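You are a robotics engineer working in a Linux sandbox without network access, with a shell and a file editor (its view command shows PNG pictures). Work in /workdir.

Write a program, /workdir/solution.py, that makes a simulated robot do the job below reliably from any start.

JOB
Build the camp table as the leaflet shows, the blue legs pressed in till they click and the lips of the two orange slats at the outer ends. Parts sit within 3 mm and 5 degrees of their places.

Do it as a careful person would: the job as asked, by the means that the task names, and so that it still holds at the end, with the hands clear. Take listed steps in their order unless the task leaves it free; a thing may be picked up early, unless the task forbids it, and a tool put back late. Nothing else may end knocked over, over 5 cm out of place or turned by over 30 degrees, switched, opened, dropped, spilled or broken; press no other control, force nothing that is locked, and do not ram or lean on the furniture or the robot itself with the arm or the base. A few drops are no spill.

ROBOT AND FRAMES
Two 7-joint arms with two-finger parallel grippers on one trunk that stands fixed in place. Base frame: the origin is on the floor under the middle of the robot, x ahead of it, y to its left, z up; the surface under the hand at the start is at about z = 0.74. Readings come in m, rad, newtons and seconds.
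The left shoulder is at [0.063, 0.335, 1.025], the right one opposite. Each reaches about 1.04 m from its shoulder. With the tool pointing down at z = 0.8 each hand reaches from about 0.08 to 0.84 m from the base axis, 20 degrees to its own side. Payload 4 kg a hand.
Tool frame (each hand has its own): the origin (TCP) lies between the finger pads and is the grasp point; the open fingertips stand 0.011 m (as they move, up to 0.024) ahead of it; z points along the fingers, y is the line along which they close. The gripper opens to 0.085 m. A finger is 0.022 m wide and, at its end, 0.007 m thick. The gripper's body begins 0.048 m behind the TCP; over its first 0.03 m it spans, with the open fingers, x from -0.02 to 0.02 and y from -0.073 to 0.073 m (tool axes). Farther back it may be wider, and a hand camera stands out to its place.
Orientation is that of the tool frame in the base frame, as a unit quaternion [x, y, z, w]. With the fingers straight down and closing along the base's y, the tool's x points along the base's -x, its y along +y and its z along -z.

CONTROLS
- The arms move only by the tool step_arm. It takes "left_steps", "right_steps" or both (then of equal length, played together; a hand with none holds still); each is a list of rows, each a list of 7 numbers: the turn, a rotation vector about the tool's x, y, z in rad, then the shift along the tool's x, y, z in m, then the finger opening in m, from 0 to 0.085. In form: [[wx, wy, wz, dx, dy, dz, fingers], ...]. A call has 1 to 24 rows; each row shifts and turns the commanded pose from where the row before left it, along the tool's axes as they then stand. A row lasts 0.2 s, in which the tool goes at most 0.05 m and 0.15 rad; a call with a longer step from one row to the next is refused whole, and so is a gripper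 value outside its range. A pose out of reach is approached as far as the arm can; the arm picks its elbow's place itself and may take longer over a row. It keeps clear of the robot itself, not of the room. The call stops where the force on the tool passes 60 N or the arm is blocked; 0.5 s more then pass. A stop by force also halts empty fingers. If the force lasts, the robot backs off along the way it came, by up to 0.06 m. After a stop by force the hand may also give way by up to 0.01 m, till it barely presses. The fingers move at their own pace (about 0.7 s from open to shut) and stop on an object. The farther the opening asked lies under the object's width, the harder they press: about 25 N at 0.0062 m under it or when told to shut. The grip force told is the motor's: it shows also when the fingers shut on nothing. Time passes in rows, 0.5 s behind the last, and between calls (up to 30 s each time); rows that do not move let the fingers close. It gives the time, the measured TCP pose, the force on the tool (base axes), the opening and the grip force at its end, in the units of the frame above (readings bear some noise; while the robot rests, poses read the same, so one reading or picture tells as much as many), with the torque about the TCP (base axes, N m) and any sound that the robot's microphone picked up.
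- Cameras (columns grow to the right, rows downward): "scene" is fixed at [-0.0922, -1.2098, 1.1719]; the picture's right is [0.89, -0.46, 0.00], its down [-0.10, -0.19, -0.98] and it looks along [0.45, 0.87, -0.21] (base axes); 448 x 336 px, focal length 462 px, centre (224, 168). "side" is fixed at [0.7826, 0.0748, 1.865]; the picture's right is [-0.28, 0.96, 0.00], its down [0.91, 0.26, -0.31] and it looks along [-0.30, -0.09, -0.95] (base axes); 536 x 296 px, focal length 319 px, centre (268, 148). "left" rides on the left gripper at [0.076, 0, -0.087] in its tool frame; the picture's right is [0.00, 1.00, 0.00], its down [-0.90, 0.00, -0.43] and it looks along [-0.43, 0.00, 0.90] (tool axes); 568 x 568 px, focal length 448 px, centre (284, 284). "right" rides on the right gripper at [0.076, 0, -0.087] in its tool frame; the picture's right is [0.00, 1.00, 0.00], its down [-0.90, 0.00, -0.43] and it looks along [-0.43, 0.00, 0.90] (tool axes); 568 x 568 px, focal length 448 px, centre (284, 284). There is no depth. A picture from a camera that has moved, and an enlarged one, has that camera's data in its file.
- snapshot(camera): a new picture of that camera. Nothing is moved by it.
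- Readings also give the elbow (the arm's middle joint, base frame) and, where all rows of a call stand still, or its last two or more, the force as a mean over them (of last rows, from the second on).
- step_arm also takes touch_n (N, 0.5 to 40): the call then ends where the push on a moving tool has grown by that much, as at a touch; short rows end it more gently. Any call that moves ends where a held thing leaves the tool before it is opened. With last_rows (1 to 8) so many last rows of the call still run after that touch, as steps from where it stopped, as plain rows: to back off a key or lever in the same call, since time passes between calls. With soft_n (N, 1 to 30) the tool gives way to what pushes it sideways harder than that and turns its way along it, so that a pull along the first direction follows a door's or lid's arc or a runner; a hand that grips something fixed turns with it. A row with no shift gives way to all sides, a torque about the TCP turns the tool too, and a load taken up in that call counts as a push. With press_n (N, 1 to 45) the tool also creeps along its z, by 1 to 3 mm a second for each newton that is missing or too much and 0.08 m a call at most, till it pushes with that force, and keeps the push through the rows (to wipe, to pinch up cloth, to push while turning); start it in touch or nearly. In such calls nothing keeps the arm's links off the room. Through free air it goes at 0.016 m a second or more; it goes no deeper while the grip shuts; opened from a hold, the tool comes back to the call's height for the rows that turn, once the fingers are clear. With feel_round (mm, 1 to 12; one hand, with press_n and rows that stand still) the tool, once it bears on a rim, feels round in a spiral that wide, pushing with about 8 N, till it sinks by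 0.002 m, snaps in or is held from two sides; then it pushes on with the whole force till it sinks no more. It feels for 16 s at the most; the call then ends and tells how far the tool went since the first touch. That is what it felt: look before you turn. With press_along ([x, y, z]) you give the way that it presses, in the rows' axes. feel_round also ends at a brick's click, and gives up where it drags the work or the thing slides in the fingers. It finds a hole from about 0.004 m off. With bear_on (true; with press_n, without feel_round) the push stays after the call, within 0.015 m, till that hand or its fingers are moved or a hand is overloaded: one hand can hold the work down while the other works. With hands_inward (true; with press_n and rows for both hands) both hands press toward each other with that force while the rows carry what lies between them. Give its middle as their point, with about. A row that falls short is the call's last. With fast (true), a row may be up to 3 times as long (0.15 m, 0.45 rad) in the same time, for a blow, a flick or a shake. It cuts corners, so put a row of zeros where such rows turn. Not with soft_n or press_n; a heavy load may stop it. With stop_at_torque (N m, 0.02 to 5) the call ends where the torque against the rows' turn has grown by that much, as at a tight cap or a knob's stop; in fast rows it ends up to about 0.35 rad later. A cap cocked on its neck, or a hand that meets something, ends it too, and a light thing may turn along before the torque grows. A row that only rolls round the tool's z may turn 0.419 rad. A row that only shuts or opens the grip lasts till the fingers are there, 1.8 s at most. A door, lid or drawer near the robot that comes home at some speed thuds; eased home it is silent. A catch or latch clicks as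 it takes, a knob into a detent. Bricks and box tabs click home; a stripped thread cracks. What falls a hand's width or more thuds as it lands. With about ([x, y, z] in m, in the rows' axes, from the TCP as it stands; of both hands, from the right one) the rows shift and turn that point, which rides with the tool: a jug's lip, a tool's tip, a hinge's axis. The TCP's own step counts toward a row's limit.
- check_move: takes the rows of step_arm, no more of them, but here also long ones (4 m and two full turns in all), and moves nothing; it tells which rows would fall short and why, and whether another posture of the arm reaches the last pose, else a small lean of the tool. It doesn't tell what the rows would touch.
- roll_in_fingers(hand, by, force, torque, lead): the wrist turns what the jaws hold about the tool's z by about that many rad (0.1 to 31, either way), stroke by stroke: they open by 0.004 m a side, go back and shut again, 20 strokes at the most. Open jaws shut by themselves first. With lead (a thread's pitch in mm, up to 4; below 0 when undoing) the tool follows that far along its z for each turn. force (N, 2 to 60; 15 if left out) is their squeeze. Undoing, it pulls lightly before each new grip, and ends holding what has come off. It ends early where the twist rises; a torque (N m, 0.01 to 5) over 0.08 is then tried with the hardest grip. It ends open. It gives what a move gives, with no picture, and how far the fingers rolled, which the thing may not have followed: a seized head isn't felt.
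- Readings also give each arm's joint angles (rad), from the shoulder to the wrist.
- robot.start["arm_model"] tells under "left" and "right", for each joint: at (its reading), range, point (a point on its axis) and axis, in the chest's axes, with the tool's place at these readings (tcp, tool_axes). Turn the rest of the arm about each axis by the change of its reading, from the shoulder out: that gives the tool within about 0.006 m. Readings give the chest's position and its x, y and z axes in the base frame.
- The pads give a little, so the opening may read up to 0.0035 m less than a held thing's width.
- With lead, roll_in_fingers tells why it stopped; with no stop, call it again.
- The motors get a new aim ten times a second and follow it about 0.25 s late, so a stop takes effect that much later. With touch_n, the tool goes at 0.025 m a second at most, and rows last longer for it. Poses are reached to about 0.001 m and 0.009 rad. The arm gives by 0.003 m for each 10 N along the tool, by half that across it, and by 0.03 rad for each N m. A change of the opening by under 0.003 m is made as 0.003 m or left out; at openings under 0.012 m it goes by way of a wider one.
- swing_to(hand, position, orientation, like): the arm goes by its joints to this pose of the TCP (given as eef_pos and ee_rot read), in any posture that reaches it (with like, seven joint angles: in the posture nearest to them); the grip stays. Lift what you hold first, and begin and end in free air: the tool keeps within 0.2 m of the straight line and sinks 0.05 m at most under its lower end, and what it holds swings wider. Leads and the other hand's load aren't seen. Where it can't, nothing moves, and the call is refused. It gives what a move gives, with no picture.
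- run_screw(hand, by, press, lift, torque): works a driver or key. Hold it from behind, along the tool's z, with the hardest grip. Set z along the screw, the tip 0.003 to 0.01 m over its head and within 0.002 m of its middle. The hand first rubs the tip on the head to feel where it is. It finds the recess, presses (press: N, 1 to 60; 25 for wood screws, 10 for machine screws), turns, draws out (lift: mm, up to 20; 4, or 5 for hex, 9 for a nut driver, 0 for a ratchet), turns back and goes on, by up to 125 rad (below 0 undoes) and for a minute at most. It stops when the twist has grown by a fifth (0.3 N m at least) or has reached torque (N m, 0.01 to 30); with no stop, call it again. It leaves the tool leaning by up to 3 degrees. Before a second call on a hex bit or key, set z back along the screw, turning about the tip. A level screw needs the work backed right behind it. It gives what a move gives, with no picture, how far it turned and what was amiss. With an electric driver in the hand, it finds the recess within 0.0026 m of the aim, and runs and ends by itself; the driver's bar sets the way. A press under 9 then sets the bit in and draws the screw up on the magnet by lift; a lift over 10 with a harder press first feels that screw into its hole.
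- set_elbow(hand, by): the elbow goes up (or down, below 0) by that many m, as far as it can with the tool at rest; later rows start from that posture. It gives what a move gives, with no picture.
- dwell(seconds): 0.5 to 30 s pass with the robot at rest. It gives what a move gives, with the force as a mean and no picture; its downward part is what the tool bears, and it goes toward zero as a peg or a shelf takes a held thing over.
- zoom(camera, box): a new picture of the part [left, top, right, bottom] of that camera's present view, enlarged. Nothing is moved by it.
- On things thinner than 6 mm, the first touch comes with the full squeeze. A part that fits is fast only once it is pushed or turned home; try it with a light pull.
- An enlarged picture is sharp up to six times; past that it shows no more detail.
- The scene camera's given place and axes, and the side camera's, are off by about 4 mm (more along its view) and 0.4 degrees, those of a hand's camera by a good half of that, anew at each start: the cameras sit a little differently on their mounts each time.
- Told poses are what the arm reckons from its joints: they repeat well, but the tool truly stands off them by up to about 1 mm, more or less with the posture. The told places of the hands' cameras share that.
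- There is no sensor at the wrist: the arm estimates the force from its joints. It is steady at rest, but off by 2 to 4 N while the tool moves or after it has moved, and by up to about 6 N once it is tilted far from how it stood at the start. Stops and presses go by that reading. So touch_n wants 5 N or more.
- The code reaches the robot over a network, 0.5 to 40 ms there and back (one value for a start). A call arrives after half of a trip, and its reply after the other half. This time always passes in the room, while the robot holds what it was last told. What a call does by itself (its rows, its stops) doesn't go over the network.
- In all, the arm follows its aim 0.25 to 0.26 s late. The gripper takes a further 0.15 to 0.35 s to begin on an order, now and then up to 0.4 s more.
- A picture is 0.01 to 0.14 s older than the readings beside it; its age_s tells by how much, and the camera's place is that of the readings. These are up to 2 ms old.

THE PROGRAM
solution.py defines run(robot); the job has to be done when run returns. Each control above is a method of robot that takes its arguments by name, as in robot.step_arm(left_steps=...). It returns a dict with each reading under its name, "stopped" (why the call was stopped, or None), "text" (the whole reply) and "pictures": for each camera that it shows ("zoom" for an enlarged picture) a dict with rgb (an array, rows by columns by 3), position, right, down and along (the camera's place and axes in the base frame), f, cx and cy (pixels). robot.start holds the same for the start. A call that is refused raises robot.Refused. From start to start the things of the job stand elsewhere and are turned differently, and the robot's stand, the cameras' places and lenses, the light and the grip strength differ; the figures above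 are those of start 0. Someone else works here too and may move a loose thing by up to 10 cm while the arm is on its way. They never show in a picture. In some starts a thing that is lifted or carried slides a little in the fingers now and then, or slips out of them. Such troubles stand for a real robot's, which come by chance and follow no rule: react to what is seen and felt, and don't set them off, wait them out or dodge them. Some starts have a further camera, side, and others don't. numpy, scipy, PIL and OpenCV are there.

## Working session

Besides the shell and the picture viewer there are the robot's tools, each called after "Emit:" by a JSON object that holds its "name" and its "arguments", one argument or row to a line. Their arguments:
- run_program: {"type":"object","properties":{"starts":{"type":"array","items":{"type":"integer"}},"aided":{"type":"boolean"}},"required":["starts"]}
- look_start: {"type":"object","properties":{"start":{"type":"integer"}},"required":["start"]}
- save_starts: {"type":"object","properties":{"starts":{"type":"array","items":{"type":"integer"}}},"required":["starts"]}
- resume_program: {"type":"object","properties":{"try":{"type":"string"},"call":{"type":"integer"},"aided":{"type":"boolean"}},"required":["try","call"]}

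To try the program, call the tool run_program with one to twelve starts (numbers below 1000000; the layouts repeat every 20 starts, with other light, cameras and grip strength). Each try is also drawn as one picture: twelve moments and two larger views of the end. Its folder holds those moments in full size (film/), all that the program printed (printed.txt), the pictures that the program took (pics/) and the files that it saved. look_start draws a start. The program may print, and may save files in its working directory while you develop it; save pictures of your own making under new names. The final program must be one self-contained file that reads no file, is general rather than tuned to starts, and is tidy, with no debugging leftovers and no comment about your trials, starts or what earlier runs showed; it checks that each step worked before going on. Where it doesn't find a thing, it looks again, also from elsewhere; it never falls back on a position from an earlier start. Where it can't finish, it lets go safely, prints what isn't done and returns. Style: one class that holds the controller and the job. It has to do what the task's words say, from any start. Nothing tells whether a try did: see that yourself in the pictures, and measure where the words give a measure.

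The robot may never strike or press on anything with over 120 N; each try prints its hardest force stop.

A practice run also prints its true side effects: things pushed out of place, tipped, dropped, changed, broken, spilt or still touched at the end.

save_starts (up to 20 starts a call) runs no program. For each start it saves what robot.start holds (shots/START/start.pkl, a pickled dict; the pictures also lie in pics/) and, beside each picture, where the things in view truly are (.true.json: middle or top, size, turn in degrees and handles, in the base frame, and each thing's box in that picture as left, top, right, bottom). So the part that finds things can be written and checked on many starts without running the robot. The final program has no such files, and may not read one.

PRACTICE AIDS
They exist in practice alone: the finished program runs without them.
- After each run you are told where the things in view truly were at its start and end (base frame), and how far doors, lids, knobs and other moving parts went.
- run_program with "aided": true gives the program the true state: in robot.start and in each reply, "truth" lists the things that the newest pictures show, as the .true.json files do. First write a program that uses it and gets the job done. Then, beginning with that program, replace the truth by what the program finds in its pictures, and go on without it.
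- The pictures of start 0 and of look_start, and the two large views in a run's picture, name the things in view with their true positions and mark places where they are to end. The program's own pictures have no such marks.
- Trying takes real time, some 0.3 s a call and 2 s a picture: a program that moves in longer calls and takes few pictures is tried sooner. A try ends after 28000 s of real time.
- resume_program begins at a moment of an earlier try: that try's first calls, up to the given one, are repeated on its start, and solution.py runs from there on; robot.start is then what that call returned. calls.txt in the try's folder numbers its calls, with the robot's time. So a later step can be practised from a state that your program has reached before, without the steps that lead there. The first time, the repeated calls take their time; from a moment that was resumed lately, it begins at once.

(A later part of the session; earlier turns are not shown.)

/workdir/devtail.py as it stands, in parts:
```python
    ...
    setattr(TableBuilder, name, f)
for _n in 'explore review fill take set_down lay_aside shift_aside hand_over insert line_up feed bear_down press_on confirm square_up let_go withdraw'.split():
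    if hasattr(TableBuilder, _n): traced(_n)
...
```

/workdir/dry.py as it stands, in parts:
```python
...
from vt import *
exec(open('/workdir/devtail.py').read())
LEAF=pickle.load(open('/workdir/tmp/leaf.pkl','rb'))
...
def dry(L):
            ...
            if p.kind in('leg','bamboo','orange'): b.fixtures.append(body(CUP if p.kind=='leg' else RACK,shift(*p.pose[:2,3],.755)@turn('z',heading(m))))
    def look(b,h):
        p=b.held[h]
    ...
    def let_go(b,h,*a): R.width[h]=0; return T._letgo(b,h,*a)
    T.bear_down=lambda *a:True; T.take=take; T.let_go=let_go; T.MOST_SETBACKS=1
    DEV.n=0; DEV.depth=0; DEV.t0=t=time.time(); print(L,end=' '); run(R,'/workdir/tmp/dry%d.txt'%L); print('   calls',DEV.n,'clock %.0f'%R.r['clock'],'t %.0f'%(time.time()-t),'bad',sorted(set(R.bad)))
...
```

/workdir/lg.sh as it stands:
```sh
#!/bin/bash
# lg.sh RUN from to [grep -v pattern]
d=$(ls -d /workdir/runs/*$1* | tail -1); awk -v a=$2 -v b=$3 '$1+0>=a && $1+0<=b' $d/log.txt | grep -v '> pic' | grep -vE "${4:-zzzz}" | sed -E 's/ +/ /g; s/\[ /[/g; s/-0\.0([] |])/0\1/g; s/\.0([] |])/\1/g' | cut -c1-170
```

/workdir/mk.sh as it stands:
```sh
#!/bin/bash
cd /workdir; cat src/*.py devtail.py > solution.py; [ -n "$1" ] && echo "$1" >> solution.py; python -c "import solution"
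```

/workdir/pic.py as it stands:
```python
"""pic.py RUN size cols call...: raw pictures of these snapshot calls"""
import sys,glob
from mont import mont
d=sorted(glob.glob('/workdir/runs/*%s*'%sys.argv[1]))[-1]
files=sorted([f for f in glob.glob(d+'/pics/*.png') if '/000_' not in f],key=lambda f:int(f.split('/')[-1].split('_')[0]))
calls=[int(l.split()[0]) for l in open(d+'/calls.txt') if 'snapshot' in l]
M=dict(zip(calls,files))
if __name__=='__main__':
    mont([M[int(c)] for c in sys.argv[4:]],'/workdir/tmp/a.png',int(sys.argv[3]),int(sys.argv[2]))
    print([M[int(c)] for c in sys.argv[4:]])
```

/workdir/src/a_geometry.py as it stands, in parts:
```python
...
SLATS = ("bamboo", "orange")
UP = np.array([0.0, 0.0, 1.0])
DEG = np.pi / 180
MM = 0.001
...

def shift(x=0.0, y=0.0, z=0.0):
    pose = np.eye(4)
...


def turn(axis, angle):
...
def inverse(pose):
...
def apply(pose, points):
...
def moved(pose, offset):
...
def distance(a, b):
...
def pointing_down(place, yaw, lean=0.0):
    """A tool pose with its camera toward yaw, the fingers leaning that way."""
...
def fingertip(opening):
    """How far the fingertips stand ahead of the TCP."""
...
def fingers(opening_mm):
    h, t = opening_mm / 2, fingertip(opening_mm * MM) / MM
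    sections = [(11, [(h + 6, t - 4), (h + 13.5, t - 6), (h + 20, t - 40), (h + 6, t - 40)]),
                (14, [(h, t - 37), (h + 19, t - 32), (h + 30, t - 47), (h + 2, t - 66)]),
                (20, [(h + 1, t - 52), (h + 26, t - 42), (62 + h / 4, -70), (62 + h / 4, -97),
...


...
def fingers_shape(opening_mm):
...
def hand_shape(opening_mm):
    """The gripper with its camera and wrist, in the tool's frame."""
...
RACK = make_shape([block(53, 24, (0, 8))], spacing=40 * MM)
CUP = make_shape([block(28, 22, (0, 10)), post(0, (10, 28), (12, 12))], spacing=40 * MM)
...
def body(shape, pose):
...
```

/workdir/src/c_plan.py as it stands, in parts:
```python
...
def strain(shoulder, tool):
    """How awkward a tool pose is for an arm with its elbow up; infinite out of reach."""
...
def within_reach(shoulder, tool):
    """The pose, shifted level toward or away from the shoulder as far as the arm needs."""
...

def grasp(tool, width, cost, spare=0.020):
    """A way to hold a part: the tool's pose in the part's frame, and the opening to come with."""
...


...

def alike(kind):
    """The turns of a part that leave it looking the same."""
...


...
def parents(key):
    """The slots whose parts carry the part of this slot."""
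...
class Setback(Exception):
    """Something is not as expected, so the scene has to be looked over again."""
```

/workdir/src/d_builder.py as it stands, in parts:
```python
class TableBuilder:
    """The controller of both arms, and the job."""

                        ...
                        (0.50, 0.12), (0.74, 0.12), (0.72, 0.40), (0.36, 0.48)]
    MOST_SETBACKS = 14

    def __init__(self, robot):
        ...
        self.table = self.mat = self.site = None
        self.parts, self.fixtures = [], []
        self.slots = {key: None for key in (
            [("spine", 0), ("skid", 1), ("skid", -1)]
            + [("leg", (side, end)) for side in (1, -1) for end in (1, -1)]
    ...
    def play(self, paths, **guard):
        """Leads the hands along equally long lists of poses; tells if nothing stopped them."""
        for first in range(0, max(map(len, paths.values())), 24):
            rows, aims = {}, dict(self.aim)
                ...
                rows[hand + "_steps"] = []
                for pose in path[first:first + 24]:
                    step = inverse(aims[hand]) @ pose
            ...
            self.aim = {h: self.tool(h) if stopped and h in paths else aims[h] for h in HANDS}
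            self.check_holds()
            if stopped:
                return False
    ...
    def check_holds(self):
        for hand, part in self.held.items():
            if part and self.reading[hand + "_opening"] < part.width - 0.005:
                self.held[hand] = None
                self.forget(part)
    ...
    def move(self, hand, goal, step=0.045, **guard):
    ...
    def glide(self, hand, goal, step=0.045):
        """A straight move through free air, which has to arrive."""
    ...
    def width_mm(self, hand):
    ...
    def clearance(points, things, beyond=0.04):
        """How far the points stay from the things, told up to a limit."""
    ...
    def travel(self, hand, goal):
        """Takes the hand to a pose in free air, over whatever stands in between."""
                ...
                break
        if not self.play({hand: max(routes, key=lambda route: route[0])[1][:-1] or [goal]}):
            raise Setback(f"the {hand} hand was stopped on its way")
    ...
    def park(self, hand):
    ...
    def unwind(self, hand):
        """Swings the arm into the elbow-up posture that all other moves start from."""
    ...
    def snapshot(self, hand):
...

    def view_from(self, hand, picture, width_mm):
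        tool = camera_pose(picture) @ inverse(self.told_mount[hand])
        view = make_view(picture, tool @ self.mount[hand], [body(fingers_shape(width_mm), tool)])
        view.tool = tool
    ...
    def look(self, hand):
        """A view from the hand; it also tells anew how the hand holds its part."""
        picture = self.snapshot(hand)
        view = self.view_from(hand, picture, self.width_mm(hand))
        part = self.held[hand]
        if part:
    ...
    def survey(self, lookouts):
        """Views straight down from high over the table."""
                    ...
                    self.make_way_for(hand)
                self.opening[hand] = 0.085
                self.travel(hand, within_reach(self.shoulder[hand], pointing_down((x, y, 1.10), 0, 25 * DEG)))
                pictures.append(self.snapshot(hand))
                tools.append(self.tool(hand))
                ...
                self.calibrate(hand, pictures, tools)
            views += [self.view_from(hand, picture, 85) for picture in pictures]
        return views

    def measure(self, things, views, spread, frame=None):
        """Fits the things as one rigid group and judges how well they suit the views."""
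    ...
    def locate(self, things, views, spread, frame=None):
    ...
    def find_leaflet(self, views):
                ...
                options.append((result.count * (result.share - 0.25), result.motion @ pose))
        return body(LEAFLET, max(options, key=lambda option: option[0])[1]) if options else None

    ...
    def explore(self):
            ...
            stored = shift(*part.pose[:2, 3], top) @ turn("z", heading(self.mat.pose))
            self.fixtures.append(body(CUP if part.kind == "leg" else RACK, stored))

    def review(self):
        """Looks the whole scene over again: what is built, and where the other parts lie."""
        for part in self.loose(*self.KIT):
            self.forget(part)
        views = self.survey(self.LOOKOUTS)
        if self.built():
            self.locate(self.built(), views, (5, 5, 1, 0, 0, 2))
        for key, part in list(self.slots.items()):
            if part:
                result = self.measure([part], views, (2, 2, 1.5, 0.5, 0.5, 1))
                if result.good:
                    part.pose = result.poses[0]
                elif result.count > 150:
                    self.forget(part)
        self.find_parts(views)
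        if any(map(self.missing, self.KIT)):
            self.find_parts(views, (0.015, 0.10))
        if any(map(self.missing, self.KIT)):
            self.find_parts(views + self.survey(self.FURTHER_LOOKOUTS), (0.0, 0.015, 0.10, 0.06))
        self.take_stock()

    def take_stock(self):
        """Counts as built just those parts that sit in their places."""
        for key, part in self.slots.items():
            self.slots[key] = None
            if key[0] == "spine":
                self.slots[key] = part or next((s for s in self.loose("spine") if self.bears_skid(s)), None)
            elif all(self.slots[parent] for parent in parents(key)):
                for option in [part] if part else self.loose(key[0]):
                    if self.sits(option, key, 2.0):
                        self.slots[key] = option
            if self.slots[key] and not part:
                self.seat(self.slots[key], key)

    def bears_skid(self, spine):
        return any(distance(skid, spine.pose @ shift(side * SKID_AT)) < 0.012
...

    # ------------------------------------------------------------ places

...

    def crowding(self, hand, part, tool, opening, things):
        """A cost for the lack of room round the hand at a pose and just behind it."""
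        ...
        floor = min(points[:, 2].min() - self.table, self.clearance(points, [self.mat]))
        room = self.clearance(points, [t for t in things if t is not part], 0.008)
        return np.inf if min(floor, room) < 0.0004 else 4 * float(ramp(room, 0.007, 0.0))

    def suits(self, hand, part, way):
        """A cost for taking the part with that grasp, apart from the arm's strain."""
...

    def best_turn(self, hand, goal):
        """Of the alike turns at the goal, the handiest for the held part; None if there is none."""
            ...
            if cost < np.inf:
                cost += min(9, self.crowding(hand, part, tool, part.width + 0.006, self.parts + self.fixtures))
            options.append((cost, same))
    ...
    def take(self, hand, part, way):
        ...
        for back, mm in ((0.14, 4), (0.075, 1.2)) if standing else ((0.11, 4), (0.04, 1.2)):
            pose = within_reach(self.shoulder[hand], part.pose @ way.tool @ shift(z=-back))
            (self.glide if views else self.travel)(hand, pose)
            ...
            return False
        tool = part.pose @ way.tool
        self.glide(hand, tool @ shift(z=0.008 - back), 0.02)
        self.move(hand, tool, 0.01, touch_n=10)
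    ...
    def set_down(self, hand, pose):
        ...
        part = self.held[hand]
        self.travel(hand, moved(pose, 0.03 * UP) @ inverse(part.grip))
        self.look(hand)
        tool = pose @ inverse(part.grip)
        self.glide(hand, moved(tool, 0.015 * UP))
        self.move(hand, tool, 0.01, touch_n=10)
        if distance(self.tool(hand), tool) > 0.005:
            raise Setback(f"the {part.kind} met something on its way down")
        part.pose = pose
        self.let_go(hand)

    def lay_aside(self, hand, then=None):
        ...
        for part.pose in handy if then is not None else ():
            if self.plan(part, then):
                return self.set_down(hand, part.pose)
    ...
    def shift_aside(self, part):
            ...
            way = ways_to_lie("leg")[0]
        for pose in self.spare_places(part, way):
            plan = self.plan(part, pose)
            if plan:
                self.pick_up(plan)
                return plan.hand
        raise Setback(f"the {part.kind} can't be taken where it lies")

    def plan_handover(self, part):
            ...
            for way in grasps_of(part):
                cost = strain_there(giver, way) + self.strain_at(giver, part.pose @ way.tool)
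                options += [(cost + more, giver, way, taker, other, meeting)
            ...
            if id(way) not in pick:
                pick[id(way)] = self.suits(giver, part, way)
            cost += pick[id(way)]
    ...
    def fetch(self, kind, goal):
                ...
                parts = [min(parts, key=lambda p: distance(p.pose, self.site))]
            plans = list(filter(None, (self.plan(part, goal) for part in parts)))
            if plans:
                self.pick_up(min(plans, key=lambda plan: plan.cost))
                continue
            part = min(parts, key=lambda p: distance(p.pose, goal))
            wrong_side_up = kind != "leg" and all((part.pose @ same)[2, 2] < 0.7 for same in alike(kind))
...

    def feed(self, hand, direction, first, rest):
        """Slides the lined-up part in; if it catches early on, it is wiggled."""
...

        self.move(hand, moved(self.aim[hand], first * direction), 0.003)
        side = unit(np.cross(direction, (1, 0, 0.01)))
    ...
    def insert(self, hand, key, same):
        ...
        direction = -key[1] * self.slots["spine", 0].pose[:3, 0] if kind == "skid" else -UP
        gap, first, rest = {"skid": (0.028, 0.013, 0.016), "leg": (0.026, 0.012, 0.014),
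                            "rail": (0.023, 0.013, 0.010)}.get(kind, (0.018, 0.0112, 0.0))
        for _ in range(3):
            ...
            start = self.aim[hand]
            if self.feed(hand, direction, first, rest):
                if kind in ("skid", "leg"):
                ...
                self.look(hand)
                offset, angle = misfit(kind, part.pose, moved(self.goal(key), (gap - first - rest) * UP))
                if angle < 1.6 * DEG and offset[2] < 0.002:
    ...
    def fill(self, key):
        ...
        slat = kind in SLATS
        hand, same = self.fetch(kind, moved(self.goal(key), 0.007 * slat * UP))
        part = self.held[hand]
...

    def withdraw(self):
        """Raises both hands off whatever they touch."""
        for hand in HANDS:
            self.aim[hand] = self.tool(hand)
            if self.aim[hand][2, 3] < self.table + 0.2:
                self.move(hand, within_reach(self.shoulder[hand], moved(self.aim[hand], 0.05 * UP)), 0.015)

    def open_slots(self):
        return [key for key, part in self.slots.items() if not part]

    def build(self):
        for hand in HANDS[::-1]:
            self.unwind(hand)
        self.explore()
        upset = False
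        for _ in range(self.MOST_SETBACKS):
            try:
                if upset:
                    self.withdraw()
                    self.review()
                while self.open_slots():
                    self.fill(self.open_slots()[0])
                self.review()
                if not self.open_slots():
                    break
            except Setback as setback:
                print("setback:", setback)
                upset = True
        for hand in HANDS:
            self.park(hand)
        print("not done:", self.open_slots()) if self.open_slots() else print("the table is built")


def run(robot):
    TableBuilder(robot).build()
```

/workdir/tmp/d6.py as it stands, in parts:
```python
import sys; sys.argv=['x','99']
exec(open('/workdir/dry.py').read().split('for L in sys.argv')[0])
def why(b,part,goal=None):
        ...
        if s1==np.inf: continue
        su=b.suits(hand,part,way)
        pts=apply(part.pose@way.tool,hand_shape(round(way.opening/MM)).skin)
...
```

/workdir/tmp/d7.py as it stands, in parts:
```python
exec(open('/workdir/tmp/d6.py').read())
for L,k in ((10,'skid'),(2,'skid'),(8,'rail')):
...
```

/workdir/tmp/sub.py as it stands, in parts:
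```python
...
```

```bash
cd /workdir; python - <<'E'
exec(open('/workdir/tmp/sub.py').read())
sub(G,'''    sections = [(11, [(h + 6, t - 4), (h + 13.5, t - 6), (h + 20, t - 40), (h + 6, t - 40)]),
''','''    sections = [(11, [(h + 6, t - 4), (h + 13.2, t - 7), (h + 13.2, t - 24), (h + 6, t - 24)]),
                (11, [(h + 6, t - 24), (h + 13.2, t - 24), (h + 20, t - 40), (h + 6, t - 40)]),
''')
s=open(C).read()
a=s.index('def grasp(tool'); b=s.index('def alike(')
s=s[:a]+'''def grasp(tool, width, cost, spare=0.020, askew=np.eye(4)):
    """A way to hold a part, in the part's frame.

    The hand comes to the approach pose with that opening; a part met askew
    rolls square to the pads as they shut, and the tool pose is how it is then held.
    """
    return SimpleNamespace(tool=tool, approach=askew @ tool, width=width, opening=width + spare, cost=cost)


def bar_grasps(frame, places, leans, rolls=(0,), spares=(20, 8)):
    """Grasps across a bar along the frame's x; places are (x, width, depth under the axis, cost)."""
    found = []
    for (x, width, depth, cost), lean, yaw in itertools.product(places, leans, (0, np.pi)):
        tip, angle = fingertip(width * MM), lean * DEG
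        lowest = (tip - 5.1 * MM) * np.cos(angle) + 6 * MM * abs(np.sin(angle)) + 4.9 * MM
        tool = pointing_down((-(tip - 8 * MM) * np.sin(angle), 0, lowest - depth * MM), 0, angle)
        tool = frame @ shift(x * MM) @ turn("z", yaw) @ tool
        found += [grasp(tool, width * MM, cost + abs(lean) / 25 + abs(roll) / 5 + 16 / spare - 0.8,
                        spare * MM, frame @ turn("x", roll * DEG) @ inverse(frame))
                  for roll in rolls for spare in spares]
    return found


def quarter_turns(pose):
    """How many quarter turns about its long axis a part lies from upright."""
    return int(np.round(np.arctan2(-pose[2, 1], pose[2, 2]) / (np.pi / 2))) % 4


@lru_cache(maxsize=None)
def grasps_from(kind, quarters, cramped=False):
    """The grasps of a long part from the side that is up after so many quarter turns."""
    sideways, leans = quarters % 2, (0, -15, 15, -30, 30, -42, 42)
    if kind == "spine":
        places = [(0, 24 if sideways else 44, 8, 0)] + [(x, 18, 7, 1.5) for x in (-60, -42, 42, 60)]
    elif kind == "skid":
        places = [(x, 22 if sideways else 18, 8, abs(x) / 40) for x in (-42, -32, 32, 42)]
    elif kind == "rail":
        places = [(x, 18, 6.5, (x / 50) ** 2) for x in range(-84, 85, 21) if x % 42 or not sideways]
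    elif sideways:
        places = [(x, 12, 0, abs(x) / 40) for x in (-40, 0, 40)]
    else:
        places, leans = [(x, 38, 1, abs(x) / 20) for x in (-40, -20, 0, 20, 40)], (0, -12, 12)
    frame = turn("x", quarters * np.pi / 2)
    if not cramped:
        return bar_grasps(frame, places, leans)
    if kind not in SLATS:
        places += [(x, width, depth - less, cost + less / 2) for x, width, depth, cost in places for less in (9,)]
    return bar_grasps(frame, places, leans, (0, -5, 5, -11, 11), (20, 8, 4.5))


@lru_cache(maxsize=None)
def leg_grasps(standing):
    if standing:
        return [grasp(pointing_down((0, 0, 0.059), yaw * DEG, lean * DEG), 0.014, abs(lean) / 15)
                for yaw in range(0, 360, 30) for lean in (0, -12, 12, -24, 24, 36)]
    lying = [g for roll in (0, np.pi) for g in bar_grasps(
        turn("z", roll) @ turn("y", -np.pi / 2), [(55, 14, 4.5, 0)], (-55, -45, 45, 55))]
    return [g for g in lying if g.tool[2, 2] < 0]


def grasps_of(part, cramped=False):
    if part.kind == "leg":
        return leg_grasps(part.pose[2, 2] > 0.8)
    return grasps_from(part.kind, quarter_turns(part.pose), cramped)


'''+s[b:]
open(C,'w').write(s)
s=open(B).read()
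a=s.index('    def suits('); b=s.index('    def best_turn(')
s=s[:a]+'''    def suits(self, part, way):
        """A cost for taking the part with that grasp, apart from the arm's strain."""
        itself = [body(part.shape, np.eye(4))]
        for tool, opening, need in ((way.tool, way.width + 0.003, 0.0003), (way.approach, way.opening, 0.0015)):
            if self.clearance(apply(tool, hand_shape(round(opening / MM)).skin), itself) < need:
                return np.inf
        return self.crowding(part, part.pose @ way.approach, way.opening)

    def strain_at(self, hand, tool):
        """The strain at a pose from which the hand has to rise."""
        if tool[2, 2] > -0.5:
            return np.inf
        shoulder = self.shoulder[hand]
        return max(strain(shoulder, tool), strain(shoulder, moved(tool, 0.03 * UP)))

    def plan(self, part, goals, cramped=False):
        """The best hand and grasp to bring a loose part to one of the goals; None if there is none."""
        picks = [(way.cost + self.strain_at(hand, part.pose @ way.approach), hand, way)
                 for hand in HANDS for way in grasps_of(part, cramped)]
        ends = [goal @ same for goal in goals for same in alike(part.kind)]
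        best = SimpleNamespace(cost=np.inf)
        for cost, hand, way in sorted(picks, key=first):
            if cost >= best.cost:
                break
            cost += self.suits(part, way)
            places = [(self.strain_at(hand, end @ way.tool), end) for end in ends if cost < best.cost]
            for more, end in sorted(places, key=first):
                if cost + more < best.cost:
                    more += self.crowding(part, end @ way.tool, way.width + 0.006)
                if cost + more < best.cost:
                    best = SimpleNamespace(cost=cost + more, hand=hand, way=way, part=part)
        return best if best.cost < np.inf else None

'''+s[b:]
s=s.replace('key=lambda option: option[0]','key=first').replace('key=lambda route: route[0]','key=first')
open(B,'w').write(s)
sub(G,'''def shift(x''','''def first(items):
    return items[0]


def shift(x''')
sub(B,'''    def crowding(self, hand, part, tool, opening, things):''','''    def crowding(self, part, tool, opening):''')
sub(B,'''[t for t in things if t is not part], 0.008)''','''[t for t in self.parts + self.fixtures if t is not part], 0.008)''')
sub(B,'''self.crowding(hand, part, tool, part.width + 0.006, self.parts + self.fixtures)''','''self.crowding(part, tool, part.width + 0.006)''')
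sub(B,'''part.pose @ way.tool @ shift(z=-back))''','''part.pose @ way.approach @ shift(z=-back))''')
sub(B,'''        tool = part.pose @ way.tool
        self.glide''','''        tool = part.pose @ way.approach
        self.glide''')
sub(B,'''            if self.plan(part, then):''','''            if self.plan(part, [then]):''')
sub(B,'''        for pose in self.spare_places(part, way):
            plan = self.plan(part, pose)
            if plan:
                self.pick_up(plan)
                return plan.hand
        raise Setback(f"the {part.kind} can't be taken where it lies")
''','''        places = self.spare_places(part, way)
        plan = self.plan(part, places) or self.plan(part, places, cramped=True)
        if not plan:
            raise Setback(f"the {part.kind} can't be taken where it lies")
        self.pick_up(plan)
        return plan.hand
''')
sub(B,'''            plans = list(filter(None, (self.plan(part, goal) for part in parts)))
            if plans:
                self.pick_up(min(plans, key=lambda plan: plan.cost))
                continue
''','''            for cramped in (False, True):
                plans = list(filter(None, (self.plan(part, [goal], cramped) for part in parts)))
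                if plans:
                    break
            if plans:
                self.pick_up(min(plans, key=lambda plan: plan.cost))
                continue
''')
sub(B,'''self.suits(giver, part, way)''','''self.suits(part, way)''')
sub(B,'''self.strain_at(giver, part.pose @ way.tool)''','''self.strain_at(giver, part.pose @ way.approach)''')
sub(B,'''moved(self.goal(key), 0.007 * slat * UP)''','''moved(self.goal(key), 0.008 * slat * UP)''')
sub(B,'''(0.018, 0.0112, 0.0)''','''(0.018, 0.0102, 0.0)''')
sub(B,'''direction, first, rest):''','''direction, entry, rest):''')
sub(B,'''first * direction''','''entry * direction''')
sub(B,'''gap, first, rest = ''','''gap, entry, rest = ''')
sub(B,'''self.feed(hand, direction, first, rest)''','''self.feed(hand, direction, entry, rest)''')
sub(B,'''(gap - first - rest)''','''(gap - entry - rest)''')
sub(B,'''        for first in range(0, max(map(len, paths.values())), 24):''','''        for start in range(0, max(map(len, paths.values())), 24):''')
sub(B,'''path[first:first + 24]''','''path[start:start + 24]''')
sub('/workdir/tmp/d6.py','b.suits(hand,part,way)','b.suits(part,way)')
E
grep -n '\bfirst\b' src/*.py | grep -v 'key=first' | cut -c1-140; ./mk.sh 'TableBuilder.MOST_SETBACKS = 3'; (python -u dry.py 10 2 8 5 3 > tmp/dry.out 2>&1 &)
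```

```text
src/a_geometry.py:36:def first(items):
src/d_builder.py:388:        """The first look round: the mat, the leaflet, the parts and what they are stored in."""
```

Emit:
{"name": "run_program", "arguments": {
  "starts": [60,65]
}}

```text
start 60: the program ran to its end; ended at 840 s after 585 calls; force stops 0; side effects: none; picture: runs/015_start60/film.png
truly, at the start (base frame, m): table spine middle [0.408, 0.043, 0.767], turned -36.0 degrees; black table skid middle [0.699, 0.263, 0.76], turned -78.0 degrees; pegged table rail middle [0.561, -0.023, 0.77], turned -94.0 degrees; black table skid middle [0.641, -0.294, 0.764], turned 48.0 degrees; pegged table rail middle [0.618, -0.018, 0.77], turned -88.0 degrees; bamboo slat middle [0.418, 0.395, 0.769], turned -90.0 degrees; bamboo slat middle [0.418, 0.327, 0.769], turned -90.0 degrees; bamboo slat middle [0.418, 0.259, 0.769], turned -90.0 degrees; bamboo slat middle [0.418, -0.191, 0.769], turned -90.0 degrees; bamboo slat middle [0.418, -0.259, 0.769], turned -90.0 degrees; orange edge slat middle [0.418, 0.191, 0.773], turned -90.0 degrees; orange edge slat middle [0.418, -0.327, 0.773], turned -90.0 degrees; blue table leg middle [0.333, -0.4, 0.813], turned -90.0 degrees; blue table leg middle [0.388, -0.4, 0.813], turned -90.0 degrees; blue table leg middle [0.443, -0.4, 0.813], turned -90.0 degrees; blue table leg middle [0.498, -0.4, 0.813], turned -90.0 degrees
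truly, at the end (base frame, m): table spine middle [0.421, 0.006, 0.767], turned -89.0 degrees; black table skid middle [0.423, -0.099, 0.767], turned -89.0 degrees; pegged table rail middle [0.491, 0.007, 0.854], turned -89.0 degrees; black table skid middle [0.419, 0.112, 0.767], turned 91.0 degrees; pegged table rail middle [0.351, 0.005, 0.854], turned -89.0 degrees; bamboo slat middle [0.422, -0.077, 0.863], turned -89.0 degrees; bamboo slat middle [0.422, -0.036, 0.863], turned -89.0 degrees; bamboo slat middle [0.42, 0.048, 0.863], turned -89.0 degrees; bamboo slat middle [0.421, 0.005, 0.863], turned -89.0 degrees; bamboo slat middle [0.42, 0.09, 0.863], turned -89.0 degrees; orange edge slat middle [0.42, 0.132, 0.868], turned 90.0 degrees; orange edge slat middle [0.424, -0.121, 0.868], turned -89.0 degrees; blue table leg middle [0.353, -0.1, 0.808], turned -59.0 degrees; blue table leg middle [0.493, -0.098, 0.808], turned -81.0 degrees; blue table leg middle [0.349, 0.111, 0.808], turned -29.0 degrees; blue table leg middle [0.489, 0.113, 0.808], turned -30.0 degrees
setback: the leg can't be taken where it lies
setback: no loose spine is found
not done: [('spine', 0), ('skid', 1), ('skid', -1), ('leg', (1, 1)), ('leg', (1, -1)), ('leg', (-1, 1)), ('leg', (-1, -1)), ('rail', -1), ('rail', 1), ('bamboo', 0), ('bamboo', 1), ('bamboo', 2), ('bamboo', -1), ('bamboo', -2), ('orange', 3), ('orange', -3)]

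start 65: the program ran to its end; ended at 795 s after 585 calls; force stops 0; side effects: none; picture: runs/015_start65/film.png
truly, at the start (base frame, m): table spine middle [0.443, 0.098, 0.767], turned -122.0 degrees; black table skid middle [0.686, 0.357, 0.765], turned 112.0 degrees; pegged table rail middle [0.603, 0.09, 0.77], turned -90.0 degrees; black table skid middle [0.72, -0.241, 0.752], turned 15.0 degrees; pegged table rail middle [0.653, 0.09, 0.77], turned -90.0 degrees; bamboo slat middle [0.468, 0.495, 0.769], turned -90.0 degrees; bamboo slat middle [0.468, 0.427, 0.769], turned -90.0 degrees; bamboo slat middle [0.468, 0.359, 0.769], turned -90.0 degrees; bamboo slat middle [0.468, -0.091, 0.769], turned -90.0 degrees; bamboo slat middle [0.468, -0.159, 0.769], turned -90.0 degrees; orange edge slat middle [0.468, 0.291, 0.773], turned -90.0 degrees; orange edge slat middle [0.468, -0.227, 0.773], turned -90.0 degrees; blue table leg middle [0.383, -0.3, 0.813], turned -90.0 degrees; blue table leg middle [0.438, -0.3, 0.813], turned -90.0 degrees; blue table leg middle [0.493, -0.3, 0.813], turned -90.0 degrees; blue table leg middle [0.548, -0.3, 0.813], turned -90.0 degrees
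truly, at the end (base frame, m): table spine middle [0.451, 0.1, 0.767], turned -90.0 degrees; black table skid middle [0.451, 0.205, 0.767], turned 91.0 degrees; pegged table rail middle [0.381, 0.099, 0.854], turned -90.0 degrees; black table skid middle [0.452, -0.005, 0.767], turned 91.0 degrees; pegged table rail middle [0.521, 0.101, 0.854], turned -90.0 degrees; bamboo slat middle [0.451, 0.016, 0.863], turned -89.0 degrees; bamboo slat middle [0.452, 0.059, 0.863], turned -89.0 degrees; bamboo slat middle [0.451, 0.183, 0.863], turned -90.0 degrees; bamboo slat middle [0.452, 0.1, 0.863], turned -90.0 degrees; bamboo slat middle [0.452, 0.142, 0.863], turned -90.0 degrees; orange edge slat middle [0.451, 0.227, 0.868], turned 91.0 degrees; orange edge slat middle [0.452, -0.027, 0.868], turned -89.0 degrees; blue table leg middle [0.522, -0.004, 0.808], turned -50.0 degrees; blue table leg middle [0.382, -0.005, 0.808], turned -29.0 degrees; blue table leg middle [0.381, 0.205, 0.808], turned -30.0 degrees; blue table leg middle [0.521, 0.206, 0.808], turned 2.0 degrees
setback: the left hand did not get through
setback: no loose spine is found
not done: [('spine', 0), ('skid', 1), ('skid', -1), ('leg', (1, 1)), ('leg', (1, -1)), ('leg', (-1, 1)), ('leg', (-1, -1)), ('rail', -1), ('rail', 1), ('bamboo', 0), ('bamboo', 1), ('bamboo', 2), ('bamboo', -1), ('bamboo', -2), ('orange', 3), ('orange', -3)]
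```

View /workdir/runs/015_start60/film.png

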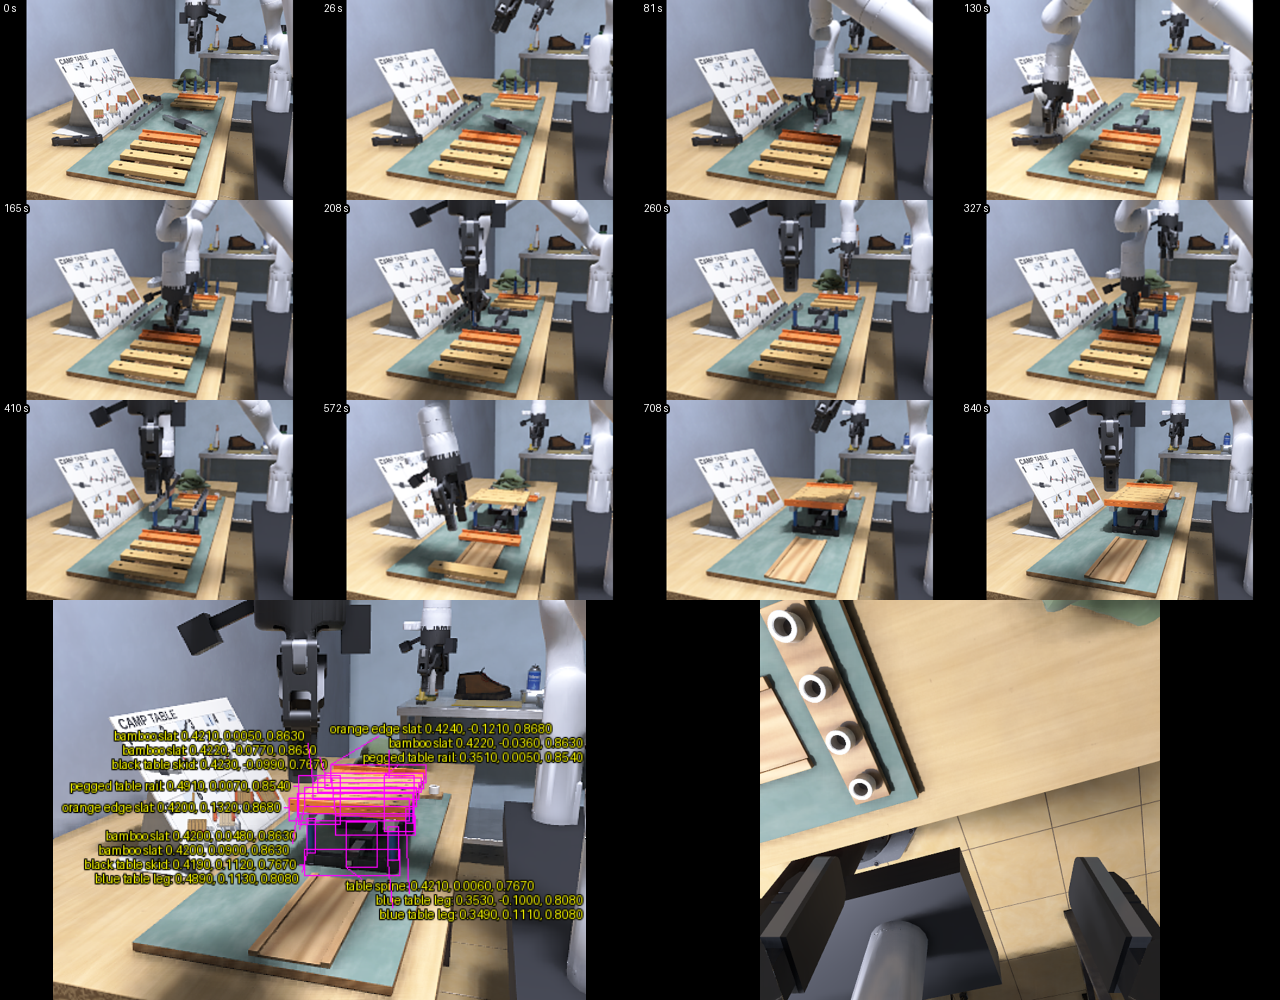

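```bash
cd /workdir; ./lg.sh 015_start60 0 900 | sed -n '/fill (bamboo,1)/,/fill (bamboo,2)/p' | grep -v 'fit rail' ; ./lg.sh 015_start60 0 900 | sed -n '/review/,$p' | grep -v '> ' | head -24
```

```text
 323 fill (bamboo,1) t=300 clock=452
 324 > r 14 [360.9 -520.9 1021.1|180 0 -17.1] F [-0.1 -0.9 0. ] w 60.7 q7 0.39 
 324 take left bamboo[416.6 259.2 770.6|0.1 0.1 0.2] way[0 0 21.5|180 0 0]58 
 325 > l 8 [416.9 258.6 903|-179.8 0.2 0.1] F [1.3 -1.3 -0.9] w 56.8 q7 -0.64 
 326 fit bamboo v1 [417.1 259.2 769|0 0.2 0.2] d [0.5 -0. -1.5] 0.1 n171 s0.92 
 327 > l 2 [416.5 259 831.6|179.9 0.3 0.3] F [-0.5 -0.6 -0.4] w 56.8 q7 -0.76 
 328 fit bamboo v1 [417.4 259.4 769.1|0.1 0.3 0.1] d [0.3 0.2 0.1] 0.1 n143 s0.89 
 328 fit bamboo v2 [417.2 259.3 769.1|0.1 0.2 0.1] d [-0.2 -0.1 -0. ] 0.1 n314 s0.88 
 329 > l 1 [417.3 258.9 823.4|179.9 0.2 0.2] F [0.2 -0.8 -0.5] w 56.8 q7 -0.77 
 330 > l 4 [417 259.1 791.2|179.9 0.2 0.2] F [0.3 -1. 0.2] w 56.8 q7 -0.85 
 331 > l 1 [416.9 259.2 791.3|179.9 0.2 0.2] F [0.7 -0.9 0. ] w 38 q7 -0.85 
 331 take = True
 332 > l 3 [417.5 259.6 821.6|179.9 0.3 0.2] F [-0.1 0.7 -1.4] w 38 q7 -0.78 
 332 insert left (bamboo,1) [0 0 0|0 0 0] 
 332 line_up left (bamboo,1) [0 0 0|0 0 0] [0. 0. 18.] 
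 333 > l 9 [420.6 48.4 979.4|-180 0.2 0.8] F [0.6 -0.5 -1.7] w 38 q7 -1.03 
 334 fit bamboo v1 [421.3 48.5 957|0 0.3 0.7] d [0.7 0.1 -0.7] 0.1 n110 s0.77 
 334 fit spine+9 v1 [420.9 7 767.7|0 0 91.2] d [-0.5 -0.4 -0. ] 0 n1469 s0.62 
 335 > l 4 [419 48.5 908.6|-180 0.1 0.8] F [-1.2 -0.7 -1.7] w 38 q7 -1.10 
 336 > l 1 [419.6 48.2 904.9|179.9 0.1 0.8] F [-1.9 -0.9 -0.5] w 38 q7 -1.10 
 337 fit bamboo v1 [420.6 48.2 882.5|-0.1 0.4 0.7] d [0.4 0. 0.1] 0.1 n110 s0.77 
 337 fit spine+9 v2 [421 7 767.7|0 0 91.2] d [0.1 0. 0. ] 0 n2493 s0.59 
 338 > l 1 [418.5 48 903.8|179.9 0.1 0.8] F [-0.6 -0.8 -1.1] w 38 q7 -1.10 
 339 fit bamboo v1 [419.6 47.8 881.4|-0.1 0.4 0.7] d [-0. -0. 0.] 0 n110 s0.76 
 339 fit spine+9 v2 [421 7 767.7|0 0 91.2] d [0. -0. -0.1] 0 n2444 s0.58 
 339 feed left [-0. -0. -1000.] 0.0102 0 
 340 > l 4 [418.5 47.9 893.6|-180 0.1 0.8] F [-0.5 0. -0.2] w 38 q7 -1.11 
 341 > l 1 [418.8 47.9 894|179.9 0.1 0.8] F [-0.4 0. -0.2] w 38 q7 -1.11 
 341 feed = True
 342 fit bamboo v1 [419.8 47.9 871.9|-0.2 0.3 0.7] d [0. -0. 0.1] 0.1 n110 s0.79 
 342 let_go left 
 343 > l 1 [418.8 47.9 894|179.9 0.1 0.8] F [-0.4 0.1 0.3] w 48 q7 -1.11 
 344 > l 2 [418.4 47.6 934.3|179.9 0.1 0.8] F [-0.2 -0.6 -1. ] w 48 q7 -1.07 
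 344 press_on left [419.8 48.2 869.7] 10 
 345 > l 1 [419.9 48 909.7|179.9 0.1 0.8] F [-0.2 -0.5 -1.3] w 0 q7 -1.10 
 346 > l 1 [420 48 909.8|179.9 0.1 0.8] F [-0.2 -0.7 -1.1] w 0 q7 -1.10 
 347 > l 4 [419.8 47.9 894.4|-180 0.1 0.8] F [-1.6 -0.7 -1. ] w 0 q7 -1.11 
 347 bear_down left 10 False 
 348 > l 1 [420.1 48 893|179.9 0 0.8] F [-3.4 0.4 3.8] w 0 q7 -1.12 
 349 > l 1 [420.1 47.8 893|179.9 0 0.8] F [-4.2 1.4 9.3] w 0 q7 -1.12 
 349 bear_down = False
 350 > l 1 [420.1 47.9 893.9|179.9 0.1 0.8] F [-1.9 -0.5 -0.8] w 0 q7 -1.11 
 351 > l 1 [419.9 48.4 923.7|179.9 0.1 0.8] F [-0.9 -0.7 -0.4] w 0 q7 -1.08 
 351 press_on = False
 351 confirm left bamboo[419.8 48.2 863.7|0 0 0.8] (bamboo,1) 
 352 > l 1 [420 48.3 953.1|179.8 -0.1 0.8] F [-0.6 -1. -0.4] w 59.5 q7 -1.05 
 354 > l 3 [419.7 48.6 1033.5|179.8 -0.2 0.8] F [-0.8 -0.6 -1.6] w 59.5 q7 -0.99 
 355 fit spine+9 v2 [421 7 767.4|0 0 91.2] d [0.1 0.1 -0.3] 0 n4018 s0.60 
 355 fit bamboo v2 [419.6 47.8 863.3|-0.1 0.2 0.7] d [-0.2 -0.4 -0.4] 0.3 n342 s0.85 
 355 fill (bamboo,2) t=326 clock=490
 524 review 
 545 fit spine+15 v10 [420.8 6.8 768.1|0 0 91.2] d [-1.1 -0.7 0.1] 0 n5600 s0.67 
 545 fit spine v10 [419.7 8.3 766.7|0 -0.1 90.8] d [-1.1 1.6 -1.4] 0.4 n235 s0.63 
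 545 fit skid v10 [417.7 110.9 768|-0.1 -0.1 0.9] d [-0.9 -0.9 -0.1] 0.4 n235 s0.55 
 545 fit skid v10 [421.8 -98.6 768.9|0 -0.3 0.9] d [-0.7 -0.1 0.8] 0.4 n227 s0.40 
 545 fit leg v10 [492.2 114.7 759.5|0.1 0 1.2] d [3.6 1.4 -0.6] 0.1 n93 s0.47 
 545 fit leg v10 [348.6 110.3 760.1|0 0 1.2] d [0. 0. 0.] 0 n0 s0.00 BAD
 545 fit leg v10 [493.4 -97.1 760.1|0 0.1 1.2] d [0.9 -0.1 -0. ] 0.1 n55 s0.61 
 545 fit leg v10 [352.5 -99.9 760.1|0 0 1.2] d [0. 0. 0.] 0 n0 s0.00 BAD
 545 fit rail v10 [350.9 4.8 850|-0.2 0.3 91] d [0.4 -0.1 0.9] 0.5 n215 s0.70 
 545 fit rail v10 [491 6.7 850.2|-0.3 0.6 91.4] d [0.8 -0.2 1.1] 0.7 n467 s0.58 
 545 fit bamboo v10 [419.5 5.3 863.7|0 -0.1 0.8] d [-0.1 -0.1 -0.4] 0.1 n353 s0.89 
 545 fit bamboo v10 [419.1 47.4 863.7|0.2 -0.1 0.8] d [-0.3 -0.1 -0.4] 0.2 n497 s0.83 
 545 fit bamboo v10 [418.8 90 863.7|0.1 0 0.7] d [0. -0.2 -0.4] 0.1 n505 s0.83 
 545 fit bamboo v10 [421.5 -36.5 864.4|0.4 0 -179.1] d [0. 0.1 0.3] 0.4 n441 s0.87 
 545 fit bamboo v10 [421.3 -77.3 864.4|-0.4 0.1 -179.2] d [0.1 0.4 0.3] 0.4 n538 s0.83 
 545 fit orange v10 [418.5 131.7 863.9|-0.3 0 0.4] d [0.1 -0.1 -0.2] 0.3 n879 s0.70 
 545 fit orange v10 [423 -120.4 864.8|0.4 -0.2 -179.2] d [0.2 0.2 0.7] 0.4 n907 s0.64 
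 545 orange[423 -120.4 864.8|0.4 -0.2 -179.2] 
 545 orange[418.5 131.7 863.9|-0.3 0 0.4] 
 545 bamboo[418.8 90 863.7|0.1 0 0.7] 
 545 bamboo[419.5 5.3 863.7|0 -0.1 0.8] 
 545 bamboo[419.1 47.4 863.7|0.2 -0.1 0.8] 
 545 bamboo[421.3 -77.3 864.4|-0.4 0.1 -179.2] 
```

```bash
cd /workdir; cat tmp/dry.out | cut -c1-150; python - <<'E'
exec(open('/workdir/tmp/sub.py').read())
s=open(B).read()
a=s.index('    def review('); b=s.index('    def bears_skid(')
s=s[:a]+'''    def review(self):
        """Looks the whole scene over again: what is built, and where the other parts lie."""
        for part in self.loose(*self.KIT):
            self.forget(part)
        views = self.survey(self.LOOKOUTS)
        if self.built():
            self.locate(self.built(), views, (5, 5, 0.5, 0, 0, 2))
        for key, part in reversed(self.slots.items()):
            if part and not self.carries(key):
                result = self.measure([part], views, (2, 2, 1.5, 0.5, 0.5, 1))
                found = SimpleNamespace(kind=part.kind, pose=result.poses[0])
                if result.count > 150 and not (result.good and self.sits(found, key, 2)):
                    self.forget(part)
        self.find_parts(views)
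        if any(map(self.missing, self.KIT)):
            self.find_parts(views, (0.015, 0.10))
        if any(map(self.missing, self.KIT)):
            self.find_parts(views + self.survey(self.FURTHER_LOOKOUTS), (0.0, 0.015, 0.10, 0.06))
        self.take_stock()

    def carries(self, key):
        return any(part and key in parents(other) for other, part in self.slots.items())

    def take_stock(self):
        """Counts loose parts as built where they sit in their places."""
        for key in self.open_slots():
            if all(self.slots[parent] for parent in parents(key)):
                for part in self.loose(key[0]):
                    if self.sits(part, key, 2):
                        self.seat(part, key)

'''+s[s.index('    # ------------------------------------------------------------ places'):]
a=s.index('    def withdraw(')
s=s[:a]+'''    def withdraw(self):
        """Raises both hands off whatever they touch."""
        for hand in HANDS:
            self.aim[hand] = self.tool(hand)
            if self.aim[hand][2, 3] < self.table + 0.2:
                self.move(hand, within_reach(self.shoulder[hand], moved(self.aim[hand], 0.05 * UP)), 0.015)

    def empty_hands(self):
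        for hand in HANDS:
            if self.held[hand]:
                self.lay_aside(hand)

    def open_slots(self):
        return [key for key, part in self.slots.items() if not part]

    def work(self):
        """Builds on from whatever state the scene is in, and checks the result."""
        if self.explored:
            self.withdraw()
            self.review()
            self.empty_hands()
        else:
            for hand in HANDS[::-1]:
                self.unwind(hand)
            self.explore()
        while self.open_slots():
            self.fill(self.open_slots()[0])
        self.review()
        if self.open_slots():
            raise Setback("the finished table is not as it should be")

    def succeeds(self, action):
        try:
            action()
            return True
        except (Setback, self.robot.Refused) as trouble:
            print("setback:", trouble)
            return False

    def build(self):
        done = any(self.succeeds(self.work) for _ in range(self.MOST_TRIES))
        if not done:
            self.succeeds(self.withdraw)
            self.succeeds(self.empty_hands)
        for hand in HANDS:
            self.succeeds(lambda: self.park(hand))
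        left = sorted({kind for kind, _ in self.open_slots()})
        print("the table is built" if done else f"not done: {', '.join(left) or 'the last check'}")


def run(robot):
    TableBuilder(robot).build()
'''
open(B,'w').write(s)
sub(B,'MOST_SETBACKS = 14','MOST_TRIES = 14')
sub(B,'''        self.parts, self.fixtures = [], []
        self.slots''','''        self.parts, self.fixtures = [], []
        self.explored = False
        self.slots''')
sub(B,'''            self.fixtures.append(body(CUP if part.kind == "leg" else RACK, stored))
''','''            self.fixtures.append(body(CUP if part.kind == "leg" else RACK, stored))
        self.choose_site()
        self.explored = True
''')
sub(B,'''                self.opening[hand] = 0.085
                self.travel(hand, within_reach(self.shoulder[hand], pointing_down((x, y, 1.10), 0, 25 * DEG)))
''','''                self.opening[hand] = 0.0 if self.held[hand] else 0.085
                self.travel(hand, within_reach(self.shoulder[hand], pointing_down((x, y, 1.10), 0, 25 * DEG)))
''')
sub(B,'''            views += [self.view_from(hand, picture, 85) for picture in pictures]
''','''            for picture in pictures:
                views.append(self.view_from(hand, picture))
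                if self.held[hand]:
                    views[-1].cover.append(body(self.held[hand].shape, views[-1].tool @ self.held[hand].grip))
''')
sub(B,'''    def view_from(self, hand, picture, width_mm):''','''    def view_from(self, hand, picture):''')
sub(B,'''fingers_shape(width_mm), tool)])''','''fingers_shape(self.width_mm(hand)), tool)])''')
sub(B,'''        picture = self.snapshot(hand)
        view = self.view_from(hand, picture, self.width_mm(hand))
''','''        view = self.view_from(hand, self.snapshot(hand))
''')
sub(B,'''            self.check_holds()
            if stopped:''','''            self.check_holds()
            if stopped:''')
sub(B,'''        for hand, part in self.held.items():
            if part and self.reading[hand + "_opening"] < part.width - 0.005:
''','''        """Keeps the held parts' poses up to date, and notices when one has slipped out."""
        for hand, part in self.held.items():
            if part:
                part.pose = self.tool(hand) @ part.grip
            if part and self.reading[hand + "_opening"] < part.width - 0.005:
''')
sub(B,'''        self.travel(hand, moved(pose, 0.03 * UP) @ inverse(part.grip))
        self.look(hand)
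        tool = pose @ inverse(part.grip)
        self.glide(hand, moved(tool, 0.015 * UP))
        self.move(hand, tool, 0.01, touch_n=10)
        if distance(self.tool(hand), tool) > 0.005:
            raise Setback(f"the {part.kind} met something on its way down")
        part.pose = pose
        self.let_go(hand)
''','''        self.travel(hand, moved(pose, 0.03 * UP) @ inverse(part.grip))
        self.succeeds(lambda: self.look(hand))
        tool = pose @ inverse(part.grip)
        self.glide(hand, moved(tool, 0.02 * UP))
        self.move(hand, tool, 0.01, touch_n=10)
        self.let_go(hand)
        if distance(part.pose, pose) > 0.005:
            raise Setback(f"the {part.kind} met something on its way down")
''')
sub('/workdir/dry.py','T.MOST_SETBACKS=1','T.MOST_TRIES=1')
sub('/workdir/dry.py',"    def look(b,h):","        b.choose_site(); b.explored=True\n    def look(b,h):")
sub('/workdir/devtail.py',"'explore review fill","'explore review fill")
E
grep -n "sits(part, key, 4" src/d_builder.py; ./mk.sh 'TableBuilder.MOST_TRIES = 5'
```

```text
10 the table is built
   calls 294 clock 364 t 47 bad []
2 the table is built
   calls 305 clock 374 t 78 bad []
8 the table is built
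   calls 296 clock 369 t 62 bad [106]
5 the table is built
   calls 292 clock 353 t 43 bad []
3 setback: the rail can't be taken where it lies
not done: [('rail', 1), ('bamboo', 0), ('bamboo', 1), ('bamboo', 2), ('bamboo', -1), ('bamboo', -2), ('orange', 3), ('orange', -3)]
   calls 133 clock 179 t 42 bad []
862:        if not (self.locate([part], views, spread) and self.sits(part, key, 4 if key[0] == "spine" else 1)):
```

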